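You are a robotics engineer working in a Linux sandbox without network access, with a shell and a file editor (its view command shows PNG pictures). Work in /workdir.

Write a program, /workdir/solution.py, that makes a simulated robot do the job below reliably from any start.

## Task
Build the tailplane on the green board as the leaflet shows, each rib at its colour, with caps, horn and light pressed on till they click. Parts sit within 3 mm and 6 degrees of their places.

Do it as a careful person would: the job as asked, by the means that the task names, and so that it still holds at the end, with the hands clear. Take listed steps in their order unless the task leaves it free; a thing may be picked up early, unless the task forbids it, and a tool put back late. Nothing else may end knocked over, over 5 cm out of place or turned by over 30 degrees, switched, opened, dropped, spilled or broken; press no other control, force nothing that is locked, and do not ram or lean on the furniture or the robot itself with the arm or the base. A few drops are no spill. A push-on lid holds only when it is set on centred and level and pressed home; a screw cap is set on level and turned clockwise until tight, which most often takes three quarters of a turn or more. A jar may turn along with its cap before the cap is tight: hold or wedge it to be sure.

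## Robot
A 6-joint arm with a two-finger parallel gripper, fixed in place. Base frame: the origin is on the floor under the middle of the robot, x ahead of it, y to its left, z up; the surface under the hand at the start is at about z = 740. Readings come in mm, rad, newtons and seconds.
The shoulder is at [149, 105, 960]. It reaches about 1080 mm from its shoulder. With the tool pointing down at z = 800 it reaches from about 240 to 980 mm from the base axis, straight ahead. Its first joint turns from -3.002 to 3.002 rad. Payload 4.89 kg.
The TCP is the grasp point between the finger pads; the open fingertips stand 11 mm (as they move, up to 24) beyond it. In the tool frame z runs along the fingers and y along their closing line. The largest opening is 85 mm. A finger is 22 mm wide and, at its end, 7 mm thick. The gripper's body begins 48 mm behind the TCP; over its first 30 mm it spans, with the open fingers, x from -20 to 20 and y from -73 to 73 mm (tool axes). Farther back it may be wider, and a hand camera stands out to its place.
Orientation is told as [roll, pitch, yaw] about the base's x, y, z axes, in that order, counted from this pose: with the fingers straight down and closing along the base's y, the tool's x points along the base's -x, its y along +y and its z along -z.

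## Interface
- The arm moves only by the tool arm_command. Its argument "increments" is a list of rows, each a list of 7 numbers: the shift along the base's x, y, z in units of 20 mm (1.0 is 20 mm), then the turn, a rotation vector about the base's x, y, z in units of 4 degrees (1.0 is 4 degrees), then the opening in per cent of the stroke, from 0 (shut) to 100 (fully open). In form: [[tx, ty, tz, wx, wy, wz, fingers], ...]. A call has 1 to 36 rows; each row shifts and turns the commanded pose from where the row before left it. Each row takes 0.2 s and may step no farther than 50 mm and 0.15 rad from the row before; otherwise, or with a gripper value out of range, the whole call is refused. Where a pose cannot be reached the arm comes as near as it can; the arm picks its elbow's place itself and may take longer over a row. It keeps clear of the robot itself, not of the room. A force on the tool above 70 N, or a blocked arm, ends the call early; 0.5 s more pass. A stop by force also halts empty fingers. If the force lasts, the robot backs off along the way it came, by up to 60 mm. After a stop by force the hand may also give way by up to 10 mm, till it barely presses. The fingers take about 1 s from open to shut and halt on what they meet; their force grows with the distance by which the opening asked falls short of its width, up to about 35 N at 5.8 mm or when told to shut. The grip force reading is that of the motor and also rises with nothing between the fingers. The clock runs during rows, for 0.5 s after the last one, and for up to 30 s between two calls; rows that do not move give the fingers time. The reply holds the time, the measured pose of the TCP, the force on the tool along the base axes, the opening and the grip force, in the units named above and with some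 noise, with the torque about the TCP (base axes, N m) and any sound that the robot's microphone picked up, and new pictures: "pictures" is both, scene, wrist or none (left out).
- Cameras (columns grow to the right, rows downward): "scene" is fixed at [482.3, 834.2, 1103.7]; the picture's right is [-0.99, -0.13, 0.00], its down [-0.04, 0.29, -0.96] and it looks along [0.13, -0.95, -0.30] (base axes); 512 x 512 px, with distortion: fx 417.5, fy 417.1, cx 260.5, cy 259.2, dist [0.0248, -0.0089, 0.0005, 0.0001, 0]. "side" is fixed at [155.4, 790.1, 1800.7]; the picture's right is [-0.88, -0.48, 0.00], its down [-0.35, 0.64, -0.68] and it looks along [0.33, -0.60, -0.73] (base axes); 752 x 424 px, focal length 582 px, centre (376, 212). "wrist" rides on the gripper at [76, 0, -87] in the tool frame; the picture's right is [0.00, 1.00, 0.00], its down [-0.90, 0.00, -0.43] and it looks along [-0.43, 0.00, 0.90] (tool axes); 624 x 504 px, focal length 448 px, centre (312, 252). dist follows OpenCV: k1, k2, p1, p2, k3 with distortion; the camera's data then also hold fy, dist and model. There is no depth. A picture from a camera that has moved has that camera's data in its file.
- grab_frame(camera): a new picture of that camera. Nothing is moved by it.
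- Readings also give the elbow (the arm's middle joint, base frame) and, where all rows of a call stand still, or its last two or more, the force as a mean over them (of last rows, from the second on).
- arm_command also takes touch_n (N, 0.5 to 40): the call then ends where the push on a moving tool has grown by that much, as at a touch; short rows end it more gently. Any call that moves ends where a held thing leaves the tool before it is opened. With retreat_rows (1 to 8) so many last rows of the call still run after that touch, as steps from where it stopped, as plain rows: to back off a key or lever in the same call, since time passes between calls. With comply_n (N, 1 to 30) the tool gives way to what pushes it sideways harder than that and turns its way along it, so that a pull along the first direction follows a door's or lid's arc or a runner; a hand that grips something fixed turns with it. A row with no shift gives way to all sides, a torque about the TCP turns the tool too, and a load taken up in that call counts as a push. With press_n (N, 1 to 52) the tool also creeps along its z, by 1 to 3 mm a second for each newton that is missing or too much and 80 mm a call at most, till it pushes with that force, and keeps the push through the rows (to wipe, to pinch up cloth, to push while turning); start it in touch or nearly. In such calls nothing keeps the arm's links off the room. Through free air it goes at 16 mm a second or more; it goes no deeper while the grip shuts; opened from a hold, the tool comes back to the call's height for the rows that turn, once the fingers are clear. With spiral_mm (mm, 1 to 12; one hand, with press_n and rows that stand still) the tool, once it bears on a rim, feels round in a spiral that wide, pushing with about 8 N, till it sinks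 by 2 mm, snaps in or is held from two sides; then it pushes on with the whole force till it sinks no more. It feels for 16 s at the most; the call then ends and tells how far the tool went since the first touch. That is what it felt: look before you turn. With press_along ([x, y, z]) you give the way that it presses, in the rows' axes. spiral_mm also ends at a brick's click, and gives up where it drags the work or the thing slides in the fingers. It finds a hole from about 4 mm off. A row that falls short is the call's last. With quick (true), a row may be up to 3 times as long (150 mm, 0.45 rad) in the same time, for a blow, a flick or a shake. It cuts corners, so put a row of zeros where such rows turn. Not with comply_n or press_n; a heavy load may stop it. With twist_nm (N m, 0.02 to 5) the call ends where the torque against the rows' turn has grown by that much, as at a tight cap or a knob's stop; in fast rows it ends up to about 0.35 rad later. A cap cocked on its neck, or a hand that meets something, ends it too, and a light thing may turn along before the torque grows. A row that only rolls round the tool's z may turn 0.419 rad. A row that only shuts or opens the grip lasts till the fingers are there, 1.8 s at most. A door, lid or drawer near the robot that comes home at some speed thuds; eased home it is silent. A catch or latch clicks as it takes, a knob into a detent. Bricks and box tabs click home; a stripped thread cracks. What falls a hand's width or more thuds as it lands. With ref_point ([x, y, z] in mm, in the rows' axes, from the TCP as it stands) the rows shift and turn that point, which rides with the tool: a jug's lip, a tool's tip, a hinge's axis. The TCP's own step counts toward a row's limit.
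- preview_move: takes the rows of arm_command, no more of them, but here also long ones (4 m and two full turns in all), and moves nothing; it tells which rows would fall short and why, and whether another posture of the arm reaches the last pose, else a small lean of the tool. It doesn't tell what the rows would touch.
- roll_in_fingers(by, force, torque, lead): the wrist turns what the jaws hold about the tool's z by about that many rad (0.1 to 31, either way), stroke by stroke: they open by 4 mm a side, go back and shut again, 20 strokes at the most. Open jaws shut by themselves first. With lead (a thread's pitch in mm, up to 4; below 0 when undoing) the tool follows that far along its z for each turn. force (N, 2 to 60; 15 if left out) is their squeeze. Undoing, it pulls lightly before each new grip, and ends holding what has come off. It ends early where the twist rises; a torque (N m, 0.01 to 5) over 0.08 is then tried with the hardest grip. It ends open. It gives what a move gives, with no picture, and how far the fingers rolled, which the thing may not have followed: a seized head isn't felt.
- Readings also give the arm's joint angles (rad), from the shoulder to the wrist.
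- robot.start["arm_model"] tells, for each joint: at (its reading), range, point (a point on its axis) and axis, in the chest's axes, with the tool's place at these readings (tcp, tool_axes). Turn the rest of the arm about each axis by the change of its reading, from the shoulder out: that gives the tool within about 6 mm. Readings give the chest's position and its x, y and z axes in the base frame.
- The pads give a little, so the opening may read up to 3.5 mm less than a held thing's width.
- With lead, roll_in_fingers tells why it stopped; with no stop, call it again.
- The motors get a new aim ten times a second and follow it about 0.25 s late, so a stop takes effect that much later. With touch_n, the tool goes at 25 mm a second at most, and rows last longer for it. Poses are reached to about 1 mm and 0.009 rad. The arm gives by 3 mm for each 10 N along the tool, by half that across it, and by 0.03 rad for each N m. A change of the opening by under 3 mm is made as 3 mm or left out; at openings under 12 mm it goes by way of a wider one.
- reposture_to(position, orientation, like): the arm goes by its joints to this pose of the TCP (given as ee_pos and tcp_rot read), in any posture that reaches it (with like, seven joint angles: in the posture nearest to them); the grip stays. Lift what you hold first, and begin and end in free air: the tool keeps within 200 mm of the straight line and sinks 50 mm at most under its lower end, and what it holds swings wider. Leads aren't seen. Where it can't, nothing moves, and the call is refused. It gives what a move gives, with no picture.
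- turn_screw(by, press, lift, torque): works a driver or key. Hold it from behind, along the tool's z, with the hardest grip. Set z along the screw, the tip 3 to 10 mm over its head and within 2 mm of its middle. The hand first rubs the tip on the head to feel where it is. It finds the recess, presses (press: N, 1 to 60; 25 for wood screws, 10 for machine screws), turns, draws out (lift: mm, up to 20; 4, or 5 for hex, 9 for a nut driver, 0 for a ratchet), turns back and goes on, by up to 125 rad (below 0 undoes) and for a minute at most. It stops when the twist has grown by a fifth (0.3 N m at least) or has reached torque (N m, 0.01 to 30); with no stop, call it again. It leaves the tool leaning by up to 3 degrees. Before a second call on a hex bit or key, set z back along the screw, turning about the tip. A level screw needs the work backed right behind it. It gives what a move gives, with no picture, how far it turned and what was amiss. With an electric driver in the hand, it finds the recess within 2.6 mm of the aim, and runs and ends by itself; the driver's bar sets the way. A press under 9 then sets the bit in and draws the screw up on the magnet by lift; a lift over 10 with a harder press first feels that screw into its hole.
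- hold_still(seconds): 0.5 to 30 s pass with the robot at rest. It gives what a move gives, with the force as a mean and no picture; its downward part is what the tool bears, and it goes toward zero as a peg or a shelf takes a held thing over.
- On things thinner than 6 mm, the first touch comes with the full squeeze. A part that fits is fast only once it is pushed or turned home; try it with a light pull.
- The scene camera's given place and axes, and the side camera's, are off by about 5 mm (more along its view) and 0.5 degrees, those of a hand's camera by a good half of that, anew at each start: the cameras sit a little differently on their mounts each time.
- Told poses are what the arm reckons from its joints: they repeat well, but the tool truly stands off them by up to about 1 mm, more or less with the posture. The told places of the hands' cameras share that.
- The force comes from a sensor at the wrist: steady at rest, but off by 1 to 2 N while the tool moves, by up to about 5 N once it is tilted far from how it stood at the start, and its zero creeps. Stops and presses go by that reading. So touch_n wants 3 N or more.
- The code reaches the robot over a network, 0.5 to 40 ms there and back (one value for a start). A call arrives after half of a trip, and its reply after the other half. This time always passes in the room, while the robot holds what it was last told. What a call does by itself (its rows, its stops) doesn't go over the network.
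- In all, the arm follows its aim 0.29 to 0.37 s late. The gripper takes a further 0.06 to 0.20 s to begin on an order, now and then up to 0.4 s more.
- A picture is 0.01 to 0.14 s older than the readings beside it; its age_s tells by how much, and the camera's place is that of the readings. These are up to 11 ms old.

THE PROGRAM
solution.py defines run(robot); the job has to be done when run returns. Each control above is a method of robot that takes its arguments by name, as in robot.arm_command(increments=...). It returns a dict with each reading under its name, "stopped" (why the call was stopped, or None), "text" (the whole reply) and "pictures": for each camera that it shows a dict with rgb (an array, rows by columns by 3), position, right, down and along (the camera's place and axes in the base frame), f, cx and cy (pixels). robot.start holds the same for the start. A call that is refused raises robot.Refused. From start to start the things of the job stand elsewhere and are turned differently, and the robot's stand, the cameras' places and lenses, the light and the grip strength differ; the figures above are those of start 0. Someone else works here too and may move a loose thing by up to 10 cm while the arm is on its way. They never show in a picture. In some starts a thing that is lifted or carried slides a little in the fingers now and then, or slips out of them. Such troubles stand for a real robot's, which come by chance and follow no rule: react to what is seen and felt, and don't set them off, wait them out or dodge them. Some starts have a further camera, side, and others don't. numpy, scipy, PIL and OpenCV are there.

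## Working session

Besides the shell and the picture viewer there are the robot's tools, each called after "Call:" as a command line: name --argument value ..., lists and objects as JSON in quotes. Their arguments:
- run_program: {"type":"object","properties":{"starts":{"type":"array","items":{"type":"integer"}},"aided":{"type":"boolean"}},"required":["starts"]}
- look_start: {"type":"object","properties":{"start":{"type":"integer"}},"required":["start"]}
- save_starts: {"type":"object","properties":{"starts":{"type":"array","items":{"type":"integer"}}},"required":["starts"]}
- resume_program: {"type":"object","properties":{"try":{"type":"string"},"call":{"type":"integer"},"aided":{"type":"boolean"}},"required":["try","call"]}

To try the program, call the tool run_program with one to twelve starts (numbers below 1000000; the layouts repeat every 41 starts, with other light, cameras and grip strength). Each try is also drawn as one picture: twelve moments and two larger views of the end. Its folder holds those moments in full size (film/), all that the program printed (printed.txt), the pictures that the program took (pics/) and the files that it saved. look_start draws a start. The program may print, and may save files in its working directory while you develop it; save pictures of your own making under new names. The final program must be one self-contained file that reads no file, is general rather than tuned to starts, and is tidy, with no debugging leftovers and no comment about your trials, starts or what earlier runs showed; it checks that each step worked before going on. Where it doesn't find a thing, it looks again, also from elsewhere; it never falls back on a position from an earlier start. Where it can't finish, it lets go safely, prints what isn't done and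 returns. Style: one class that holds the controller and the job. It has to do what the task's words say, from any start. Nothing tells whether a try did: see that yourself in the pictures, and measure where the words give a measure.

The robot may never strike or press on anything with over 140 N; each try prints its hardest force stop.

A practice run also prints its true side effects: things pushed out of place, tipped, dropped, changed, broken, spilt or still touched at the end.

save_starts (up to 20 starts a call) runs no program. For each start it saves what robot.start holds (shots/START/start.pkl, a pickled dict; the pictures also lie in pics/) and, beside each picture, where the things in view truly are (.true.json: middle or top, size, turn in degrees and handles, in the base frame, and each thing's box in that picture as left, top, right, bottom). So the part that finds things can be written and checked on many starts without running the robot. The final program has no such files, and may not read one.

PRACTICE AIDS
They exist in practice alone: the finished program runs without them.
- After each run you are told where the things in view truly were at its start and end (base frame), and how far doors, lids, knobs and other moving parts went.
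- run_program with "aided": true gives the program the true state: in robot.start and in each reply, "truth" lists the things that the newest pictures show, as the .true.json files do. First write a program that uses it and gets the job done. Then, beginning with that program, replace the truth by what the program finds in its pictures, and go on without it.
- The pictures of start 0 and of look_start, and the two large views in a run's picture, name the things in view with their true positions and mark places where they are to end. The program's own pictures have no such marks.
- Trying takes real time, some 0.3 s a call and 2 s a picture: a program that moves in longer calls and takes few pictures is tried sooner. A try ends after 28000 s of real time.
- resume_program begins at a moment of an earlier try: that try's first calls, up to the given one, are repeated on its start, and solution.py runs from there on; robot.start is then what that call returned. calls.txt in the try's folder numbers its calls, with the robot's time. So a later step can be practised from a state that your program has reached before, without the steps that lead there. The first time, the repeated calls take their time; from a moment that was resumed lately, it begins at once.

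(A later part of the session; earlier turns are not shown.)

```bash
mkdir -p /workdir/dev; cd /workdir; cat > dev/base.py <<'E'
import numpy as np, cv2, pickle
from scipy.spatial.transform import Rotation as Rot
R0=np.diag([-1.,1.,-1.])
CAM_T=np.array([76.,0,-87])
CAM_R=np.array([[0,1,0],[-0.903,0,-0.4295],[-0.4295,0,0.903]]).T
def Rz(a): return Rot.from_euler('z',a).as_matrix()
def Ry(a): return Rot.from_euler('y',a).as_matrix()
def Rx(a): return Rot.from_euler('x',a).as_matrix()
class B:
    def __init__(s,robot):
        s.r=robot; s.last=robot.start; s.p=np.array(robot.start['ee_pos'],float); s.R=Rot.from_euler('xyz',robot.start['tcp_rot']).as_matrix()@R0; s.g=100.; s.shots=[]
    def move(s,p,R=None,g=None,step=45,astep=0.14,hold=0,**kw):
        R=s.R if R is None else R
        if g is not None: s.g=g
        d=np.array(p,float)-s.p; w=Rot.from_matrix(R@s.R.T).as_rotvec()
        n=int(max(1,np.ceil(np.linalg.norm(d)/step),np.ceil(np.linalg.norm(w)/astep)))
        rows=[[*(d/n/20),*(np.degrees(w)/n/4),s.g]]*n+[[0,0,0,0,0,0,s.g]]*hold
        rows=[[float(x) for x in r] for r in rows]
        while rows:
            s.last=s.r.arm_command(increments=rows[:36],**kw); rows=rows[36:]
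        s.p=np.array(p,float); s.R=R
        return s.last
    def shot(s,tag=''):
        r=s.r.grab_frame(camera='wrist'); c=r['pictures']['wrist']; c['tag']=tag; c['ee']=s.last['ee_pos']; c['rot']=s.last['tcp_rot']; c['truth']=r.get('truth'); s.shots.append(c); return c
    def look(s,target,dist,tilt=0.,yaw=0.,tag=''):
        """camera axis tilted by tilt from vertical"""
        R=Rz(yaw)@Ry(-(tilt-0.444))@R0
        ax=R@CAM_R[:,2]
        p=np.array(target,float)-ax*dist-R@CAM_T
        s.move(p,R,hold=2)
        print(tag,p.round(1),s.last['ee_pos'],s.last['tcp_rot'],s.last['stopped'],s.last['time'])
        return s.shot(tag)
    def save(s,name='shots.pkl'): pickle.dump(s.shots,open(name,'wb'))
E
cat > dev/e1.py <<'E'
def run(robot):
    b=B(robot)
    print(robot.start.get('truth'))
    up=np.array([0.62,0,0.78])
    tl=np.radians(51.5)
    c=b.look(np.array([925,-115,740])+up*150,420,tl,tag='leaf')
    print(b.last['text']); print(b.last.keys())
    for h in (215,130,60):
        for y in (-270,-170,-70,30):
            b.look(np.array([925,y,740])+up*(h-10),200,tl,tag='leaf')
    for y in (300,150,0,-150,-300,-450,-600):
        for x in (560,800):
            b.look([x,y,740],330,0.1,tag='top')
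    b.save()
E
cat dev/base.py dev/e1.py > solution.py
```

```text
(no output)
```

Call:
run_program --starts '[0]' --aided true

```text
start 0: the program ran to its end; ended at 58 s after 54 calls; force stops 0; side effects: none; picture: runs/003_start0/film.png
truly, at the start (base frame, mm): main spar middle [495.0, -100.0, 758.0], turned -90.0 degrees; hinge spar middle [539.0, -100.0, 758.0], turned -90.0 degrees; red rib middle [576.0, 254.0, 761.0], turned -90.0 degrees; yellow rib middle [574.0, 143.0, 761.0], turned -90.0 degrees; green rib middle [571.0, 328.0, 761.0], turned -90.0 degrees; blue rib middle [569.0, 217.0, 761.0], turned -90.0 degrees; black rib middle [566.0, 291.0, 761.0], turned -90.0 degrees; white rib middle [564.0, 180.0, 761.0], turned -90.0 degrees; root block middle [845.0, 229.0, 757.0], turned 80.0 degrees; tip block middle [789.0, 313.0, 760.0], turned -81.0 degrees; hinge bracket middle [703.0, 205.0, 754.0], turned -73.0 degrees; hinge bracket middle [820.0, 139.0, 754.0], turned -97.0 degrees; elevator middle [667.0, -510.0, 746.0], turned 1.0 degrees; stringer middle [707.0, -336.0, 745.0], turned 10.0 degrees; stringer middle [702.0, -396.0, 745.0], turned -2.0 degrees; leading edge rod middle [690.0, -431.0, 750.0], turned 0.0 degrees
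truly, at the end (base frame, mm): main spar middle [495.0, -100.0, 758.0], turned -90.0 degrees; hinge spar middle [539.0, -100.0, 758.0], turned -90.0 degrees; red rib middle [576.0, 254.0, 761.0], turned -90.0 degrees; yellow rib middle [574.0, 143.0, 761.0], turned -90.0 degrees; green rib middle [571.0, 328.0, 761.0], turned -90.0 degrees; blue rib middle [569.0, 217.0, 761.0], turned -90.0 degrees; black rib middle [566.0, 291.0, 761.0], turned -90.0 degrees; white rib middle [564.0, 180.0, 761.0], turned -90.0 degrees; root block middle [845.0, 229.0, 757.0], turned 80.0 degrees; tip block middle [789.0, 313.0, 760.0], turned -81.0 degrees; hinge bracket middle [703.0, 205.0, 754.0], turned -73.0 degrees; hinge bracket middle [820.0, 139.0, 754.0], turned -97.0 degrees; elevator middle [667.0, -510.0, 746.0], turned 1.0 degrees; stringer middle [707.0, -336.0, 745.0], turned 10.0 degrees; stringer middle [702.0, -396.0, 745.0], turned -2.0 degrees; leading edge rod middle [690.0, -431.0, 750.0], turned 0.0 degrees
03, -0.353]
elbow: [207.0, -52.9, 1355.0]
joints allow a turn about the tool's z of: [3.316, -2.618]
chest position: [-0.1, 0.0, 960.1]
chest axes: [[1.0, 0.0, 0.0], [0.0, 1.0, 0.0], [0.0, 0.0, 1.0]]
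dict_keys(['stopped', 'text', 'time', 'ee_pos', 'tcp_rot', 'force', 'mean force', 'ft_torque', 'width', 'grasp_force', 'joint angles', 'elbow', "joints allow a turn about the tool's z of", 'chest position', 'chest axes', 'truth', 'pictures'])
leaf [1002.1 -270.   979.6] [1002.4, -269.9, 979.2] [0.0, -0.455, -0.003] None 5.1
leaf [1002.1 -170.   979.6] [1002.2, -169.3, 979.9] [0.0, -0.455, -0.003] None 6.8
leaf [1002.1  -70.   979.6] [1002.3, -69.4, 979.4] [0.0, -0.455, -0.003] None 8.4
leaf [1002.1   30.   979.6] [1002.2, 30.2, 979.5] [0.0, -0.455, -0.003] None 10.1
leaf [ 949.4 -270.   913.3] [949.8, -270.3, 913.1] [0.0, -0.455, -0.003] None 12.5
leaf [ 949.4 -170.   913.3] [949.4, -169.9, 913.9] [0.0, -0.455, -0.003] None 14.2
leaf [949.4 -70.  913.3] [949.6, -70.2, 913.7] [0.0, -0.455, -0.003] None 15.8
leaf [949.4  30.  913.3] [949.7, 30.0, 913.2] [0.0, -0.455, -0.003] None 17.5
leaf [ 906.  -270.   858.7] [906.3, -270.6, 858.6] [0.0, -0.455, -0.003] None 19.9
leaf [ 906.  -170.   858.7] [906.3, -170.4, 858.7] [0.0, -0.455, -0.003] None 21.7
leaf [906.  -70.  858.7] [906.3, -70.4, 858.8] [0.0, -0.455, -0.003] None 23.5
leaf [906.   30.  858.7] [906.4, 29.2, 858.2] [0.0, -0.455, -0.003] None 25.2
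top [569.3 300.  960.8] [569.6, 299.5, 960.8] [0.0, 0.345, 0.0] None 28.2
top [809.3 300.  960.8] [806.1, 299.1, 960.1] [0.002, 0.339, 0.0] None 30.2
top [569.3 150.  960.8] [565.2, 148.8, 960.3] [0.0, 0.344, 0.0] None 32.9
top [809.3 150.  960.8] [805.4, 149.0, 960.1] [0.0, 0.344, 0.0] None 35.1
top [569.3   0.  960.8] [565.7, -0.9, 959.7] [0.0, 0.344, 0.0] None 37.6
top [809.3   0.  960.8] [805.4, -1.0, 960.1] [0.0, 0.344, 0.0] None 39.8
top [ 569.3 -150.   960.8] [565.0, -150.4, 959.9] [0.002, 0.344, 0.0] None 42.3
top [ 809.3 -150.   960.8] [805.6, -150.4, 960.1] [0.0, 0.344, 0.0] None 44.5
top [ 569.3 -300.   960.8] [565.1, -300.7, 960.3] [0.002, 0.344, 0.0] None 47.0
top [ 809.3 -300.   960.8] [805.7, -300.2, 960.1] [0.0, 0.344, 0.0] None 49.3
top [ 569.3 -450.   960.8] [565.1, -450.4, 960.2] [0.002, 0.344, 0.0] None 51.8
top [ 809.3 -450.   960.8] [739.3, -450.0, 959.9] [-0.002, 0.34, 0.0] None 53.5
top [ 569.3 -600.   960.8] [499.1, -599.7, 960.1] [-0.002, 0.34, 0.0] None 56.1
top [ 809.3 -600.   960.8] [633.6, -599.0, 959.6] [-0.006, 0.339, 0.0] None 57.9
```

```bash
cd /workdir/runs/003_start0; ls . pics film | head -90; head -c 3000 printed.txt; cat calls.txt | head -5; python3 - <<'E'
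import pickle,cv2,numpy as np
S=pickle.load(open('shots.pkl','rb'))
im=S[0]['rgb'][::-1,::-1,::-1]
cv2.imwrite('/tmp/m.png',cv2.resize(im,None,fx=2,fy=2,interpolation=cv2.INTER_CUBIC))
E
```

```text
.:
calls.txt
film
film.png
pics
printed.txt
shots.pkl
solution.py

film:
00_0s.png
01_5s.png
02_13s.png
03_20s.png
04_25s.png
05_30s.png
06_30s.png
07_38s.png
08_45s.png
09_52s.png
10_58s.png
11_58s.png

pics:
000_scene.json
000_scene.png
000_side.json
000_side.png
000_wrist.json
000_wrist.png
002_wrist.json
002_wrist.png
005_wrist.json
005_wrist.png
007_wrist.json
007_wrist.png
009_wrist.json
009_wrist.png
011_wrist.json
011_wrist.png
014_wrist.json
014_wrist.png
016_wrist.json
016_wrist.png
018_wrist.json
018_wrist.png
020_wrist.json
020_wrist.png
023_wrist.json
023_wrist.png
025_wrist.json
025_wrist.png
027_wrist.json
027_wrist.png
030_wrist.json
030_wrist.png
032_wrist.json
032_wrist.png
034_wrist.json
034_wrist.png
037_wrist.json
037_wrist.png
039_wrist.json
039_wrist.png
042_wrist.json
042_wrist.png
044_wrist.json
044_wrist.png
046_wrist.json
046_wrist.png
049_wrist.json
049_wrist.png
051_wrist.json
051_wrist.png
053_wrist.json
053_wrist.png
056_wrist.json
056_wrist.png
058_wrist.json
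058_wrist.png
060_wrist.json
060_wrist.png
063_wrist.json
063_wrist.png
[{'name': 'main spar', 'centre': [495.0, -100.0, 758.0], 'size': [340.0, 9.0, 28.0], 'yaw': -90.0, 'tilt': 0, 'foot_top_z': [744.0, 772.0]}, {'name': 'hinge spar', 'centre': [539.0, -100.0, 758.0], 'size': [340.0, 9.0, 28.0], 'yaw': -90.0, 'tilt': 0, 'foot_top_z': [744.0, 772.0]}, {'name': 'red rib', 'centre': [576.0, 254.0, 761.0], 'size': [6.0, 165.0, 34.0], 'yaw': -90.0, 'tilt': 0, 'foot_top_z': [744.0, 778.0]}, {'name': 'yellow rib', 'centre': [574.0, 143.0, 761.0], 'size': [6.0, 160.0, 34.0], 'yaw': -90.0, 'tilt': 0, 'foot_top_z': [744.0, 778.0]}, {'name': 'green rib', 'centre': [571.0, 328.0, 761.0], 'size': [6.0, 155.0, 34.0], 'yaw': -90.0, 'tilt': 0, 'foot_top_z': [744.0, 778.0]}, {'name': 'blue rib', 'centre': [569.0, 217.0, 761.0], 'size': [6.0, 149.0, 34.0], 'yaw': -90.0, 'tilt': 0, 'foot_top_z': [744.0, 778.0]}, {'name': 'black rib', 'centre': [566.0, 291.0, 761.0], 'size': [6.0, 144.0, 34.0], 'yaw': -90.0, 'tilt': 0, 'foot_top_z': [744.0, 778.0]}, {'name': 'white rib', 'centre': [564.0, 180.0, 761.0], 'size': [6.0, 139.0, 34.0], 'yaw': -90.0, 'tilt': 0, 'foot_top_z': [744.0, 778.0]}, {'name': 'root block', 'centre': [845.0, 229.0, 757.0], 'size': [20.0, 167.0, 34.0], 'yaw': 80.0, 'tilt': 0, 'foot_top_z': [740.0, 774.0]}, {'name': 'tip block', 'centre': [789.0, 313.0, 760.0], 'size': [51.0, 137.0, 40.0], 'yaw': -81.0, 'tilt': 0, 'foot_top_z': [740.0, 780.0]}, {'name': 'hinge bracket', 'centre': [703.0, 205.0, 754.0], 'size': [18.0, 76.0, 28.0], 'yaw': -73.0, 'tilt': 0, 'foot_top_z': [740.0, 768.0]}, {'name': 'hinge bracket', 'centre': [820.0, 139.0, 754.0], 'size': [18.0, 76.0, 28.0], 'yaw': -97.0, 'tilt': 0, 'foot_top_z': [740.0, 768.0]}, {'name': 'elevator', 'centre': [667.0, -510.0, 746.0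], 'size': [300.0, 53.0, 12.0], 'yaw': 1.0, 'tilt': 0, 'foot_top_z': [740.0, 752.0]}, {'name': 'stringer', 'centre': [707.0, -336.0, 745.0], 'size': [280.0, 10.0, 11.0], 'yaw': 10.0, 'tilt': 0, 'foot_top_z': [740.0, 751.0]}, {'name': 'stringer', 'centre': [702.0, -396.0, 745.0], 'size': [280.0, 10.0, 11.0], 'yaw': -2.0, 'tilt': 0, 'foot_top_z': [740.0, 751.0]}, {'name': 'leading edge rod', 'centre': [690.0, -431.0, 750.0], 'size': [278.0, 12.0, 12.0], 'yaw': 0.0, 'tilt': 11, 'foot_top_z': [743.0, 757.0]}]
leaf [ 795.8 -115.  1073.7] [795.3, -114.9, 1073.4] [0.0, -0.455, -0.003] None 2.7
time: 2.7
ee_pos: [795.3, -114.9, 1073.4]
tcp_rot: [0.0, -0.455, -0.003]
force: [-0.8, 0.4, -0.5]
mean force: [-0.27, 0.39, -0.09]
ft_torque: [-0.04, -0.11, -0.02]
width: 85.3
grasp_force: 0.1
joint angles: [-0.391, 0.377, 0.0, 1.468, 2.271, 1.403, -0.353]
elbow: [207.0, -52.9, 1355.0]
joints allow a turn about the tool's z of: [3.316, -2.618]
chest position: [-0.1, 0.0, 960.1]
chest axes: [[1.0, 0.0, 0.0], [0.0, 1.0, 0.0], [0.0, 0.0, 1.0]]
dict_keys(['stopped', 'text', 'time', 'ee_pos', 'tcp_rot', 'force', 'mean force', 'ft_torque', 'width', 'grasp_force', 'joint angles', 'elbow', "joints allow a turn about the tool's z of", 'chest position', 'chest axes', 'truth',1 2.7 s arm_command
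2 2.7 s grab_frame
3 5.1 s arm_command
4 5.1 s grab_frame
5 6.8 s arm_command
```

View /tmp/m.png

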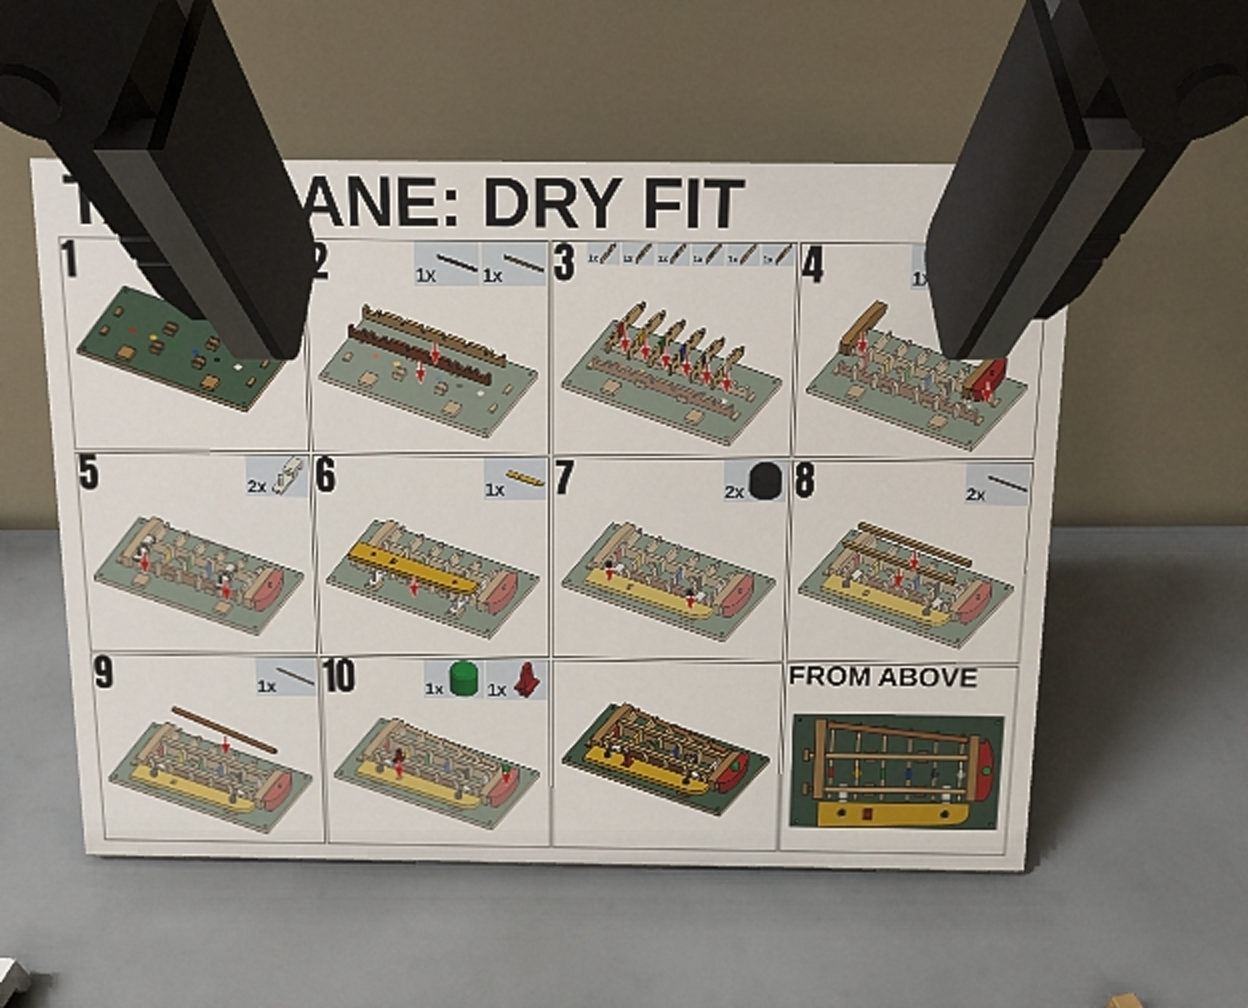

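```bash
cd /workdir/runs/003_start0; python3 - <<'E'
import pickle,cv2,numpy as np
S=pickle.load(open('shots.pkl','rb'))
ims=[s['rgb'][::-1,::-1,::-1][150:] for s in S[1:13]]
for k in range(3):
    r=ims[4*k:4*k+4][::-1]
    m=np.vstack([np.hstack(r[:2]),np.hstack(r[2:])])
    cv2.imwrite(f'/tmp/m{k}.png',cv2.resize(m,None,fx=1.5,fy=1.5,interpolation=cv2.INTER_CUBIC))
E
```

```text
(no output)
```

View /tmp/m0.png

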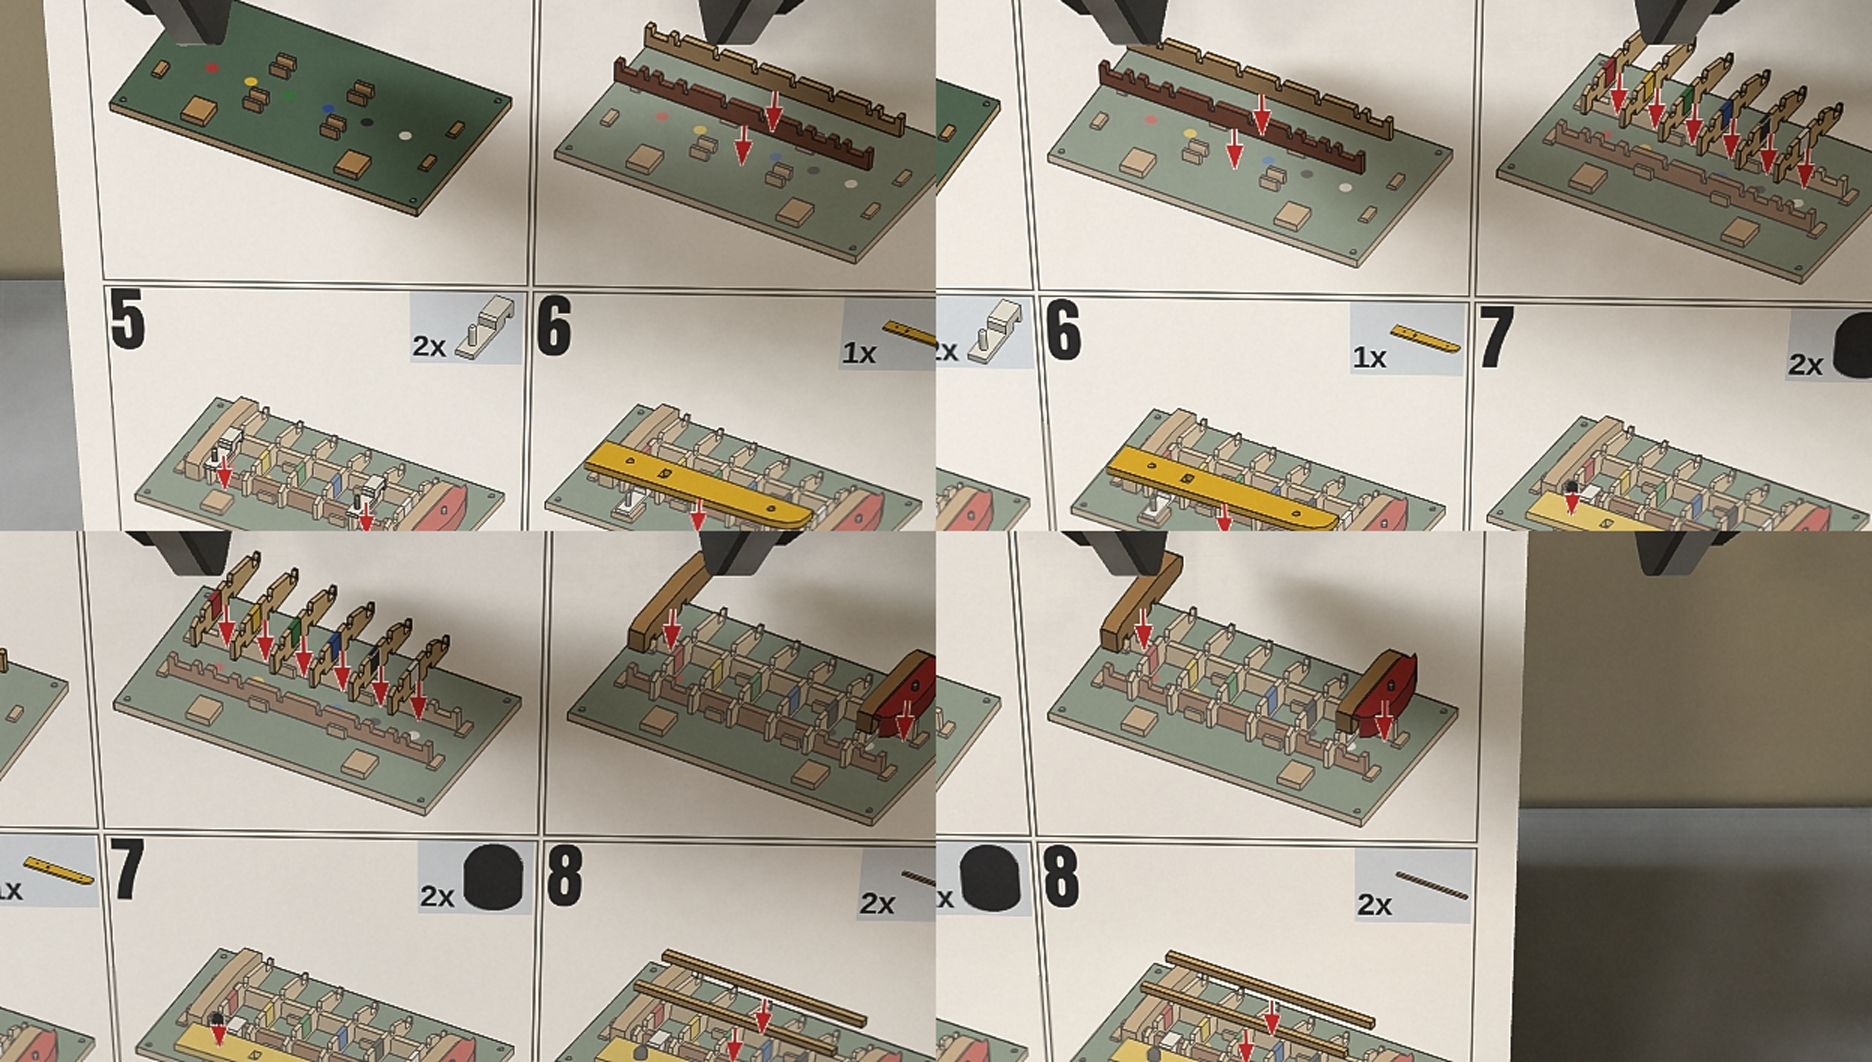

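View /tmp/m1.png

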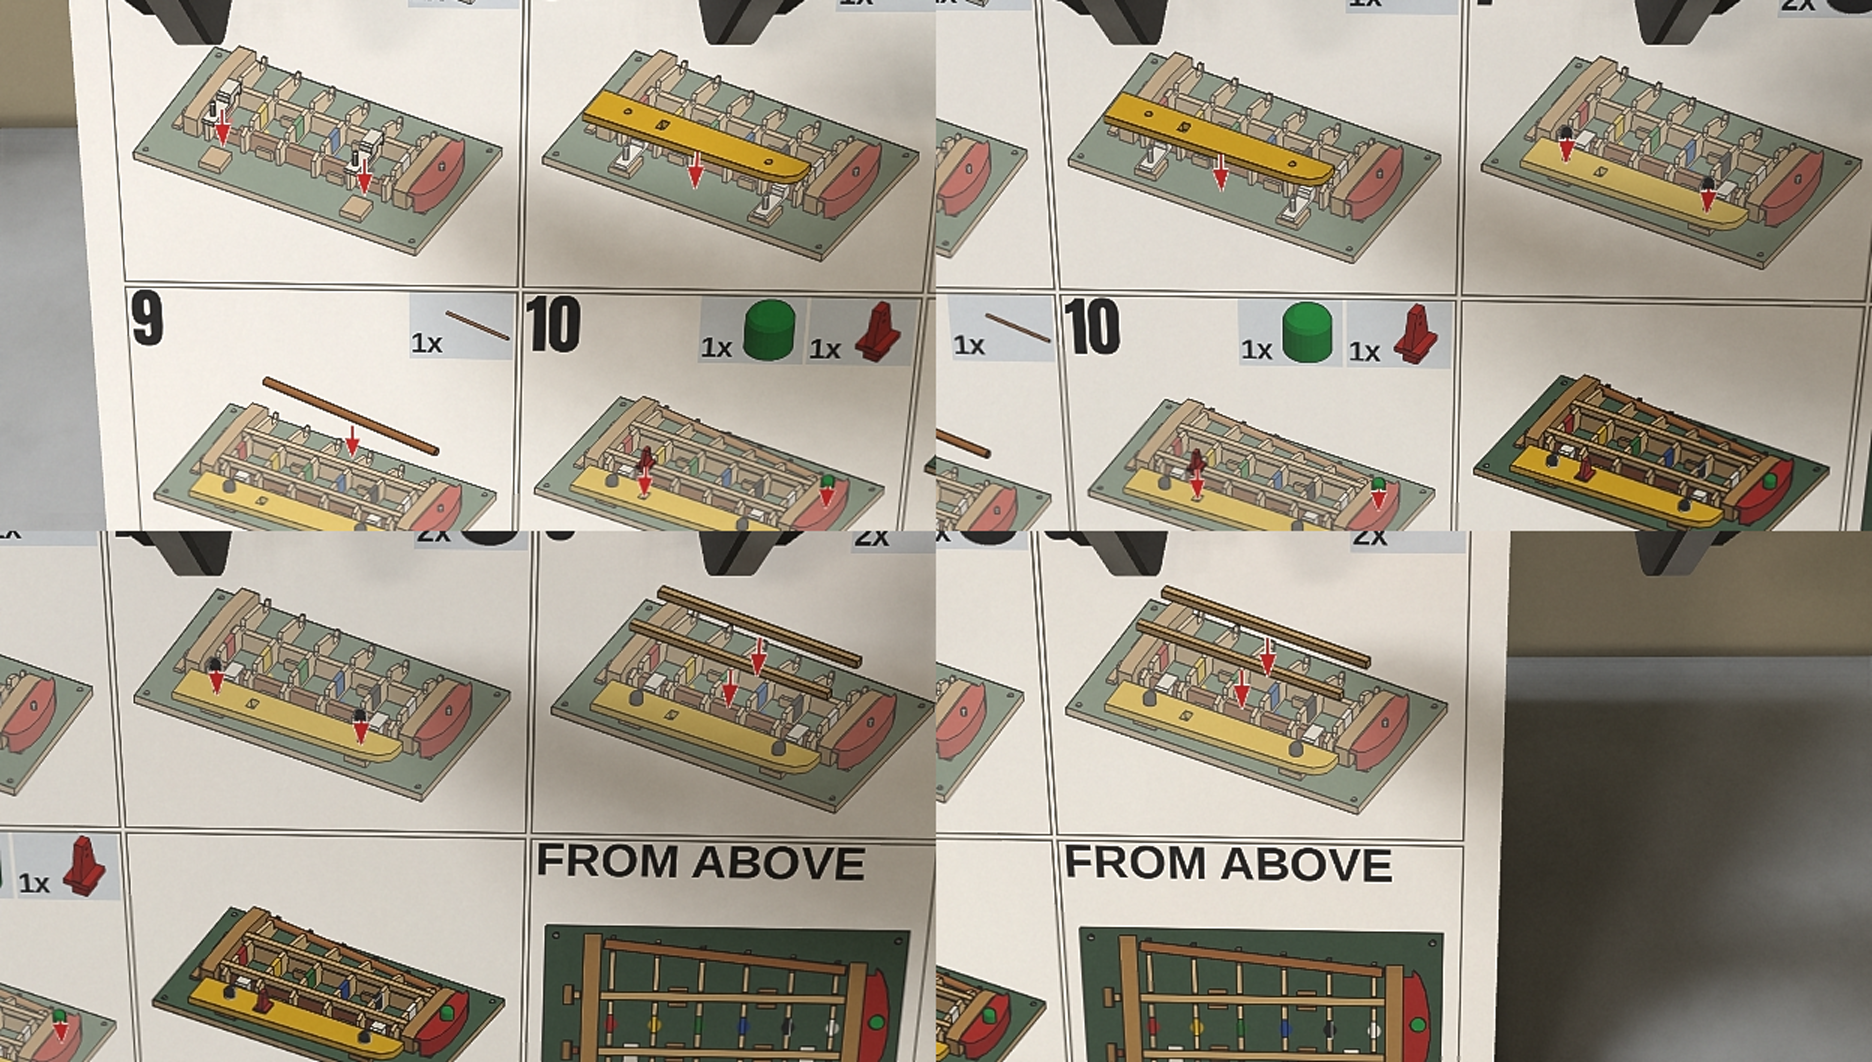

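```bash
cd /workdir/runs/003_start0; python3 - <<'E'
import pickle,cv2,numpy as np
S=pickle.load(open('shots.pkl','rb'))
im=S[9]['rgb'][::-1,::-1,::-1][180:420,60:380]
cv2.imwrite(f'/tmp/m0.png',cv2.resize(im,None,fx=4,fy=4,interpolation=cv2.INTER_CUBIC))
ims=[s['rgb'][::-1,::-1,::-1] for s in S[13:]]
m=np.vstack([np.hstack([ims[2*k+1] for k in (0,1,2)]),np.hstack([ims[2*k] for k in (0,1,2)])])
cv2.imwrite('/tmp/m1.png',m)
m=np.vstack([np.hstack([ims[2*k+1] for k in (3,4,5)]),np.hstack([ims[2*k] for k in (3,4,5)])])
cv2.imwrite('/tmp/m2.png',m)
E
```

```text
(no output)
```

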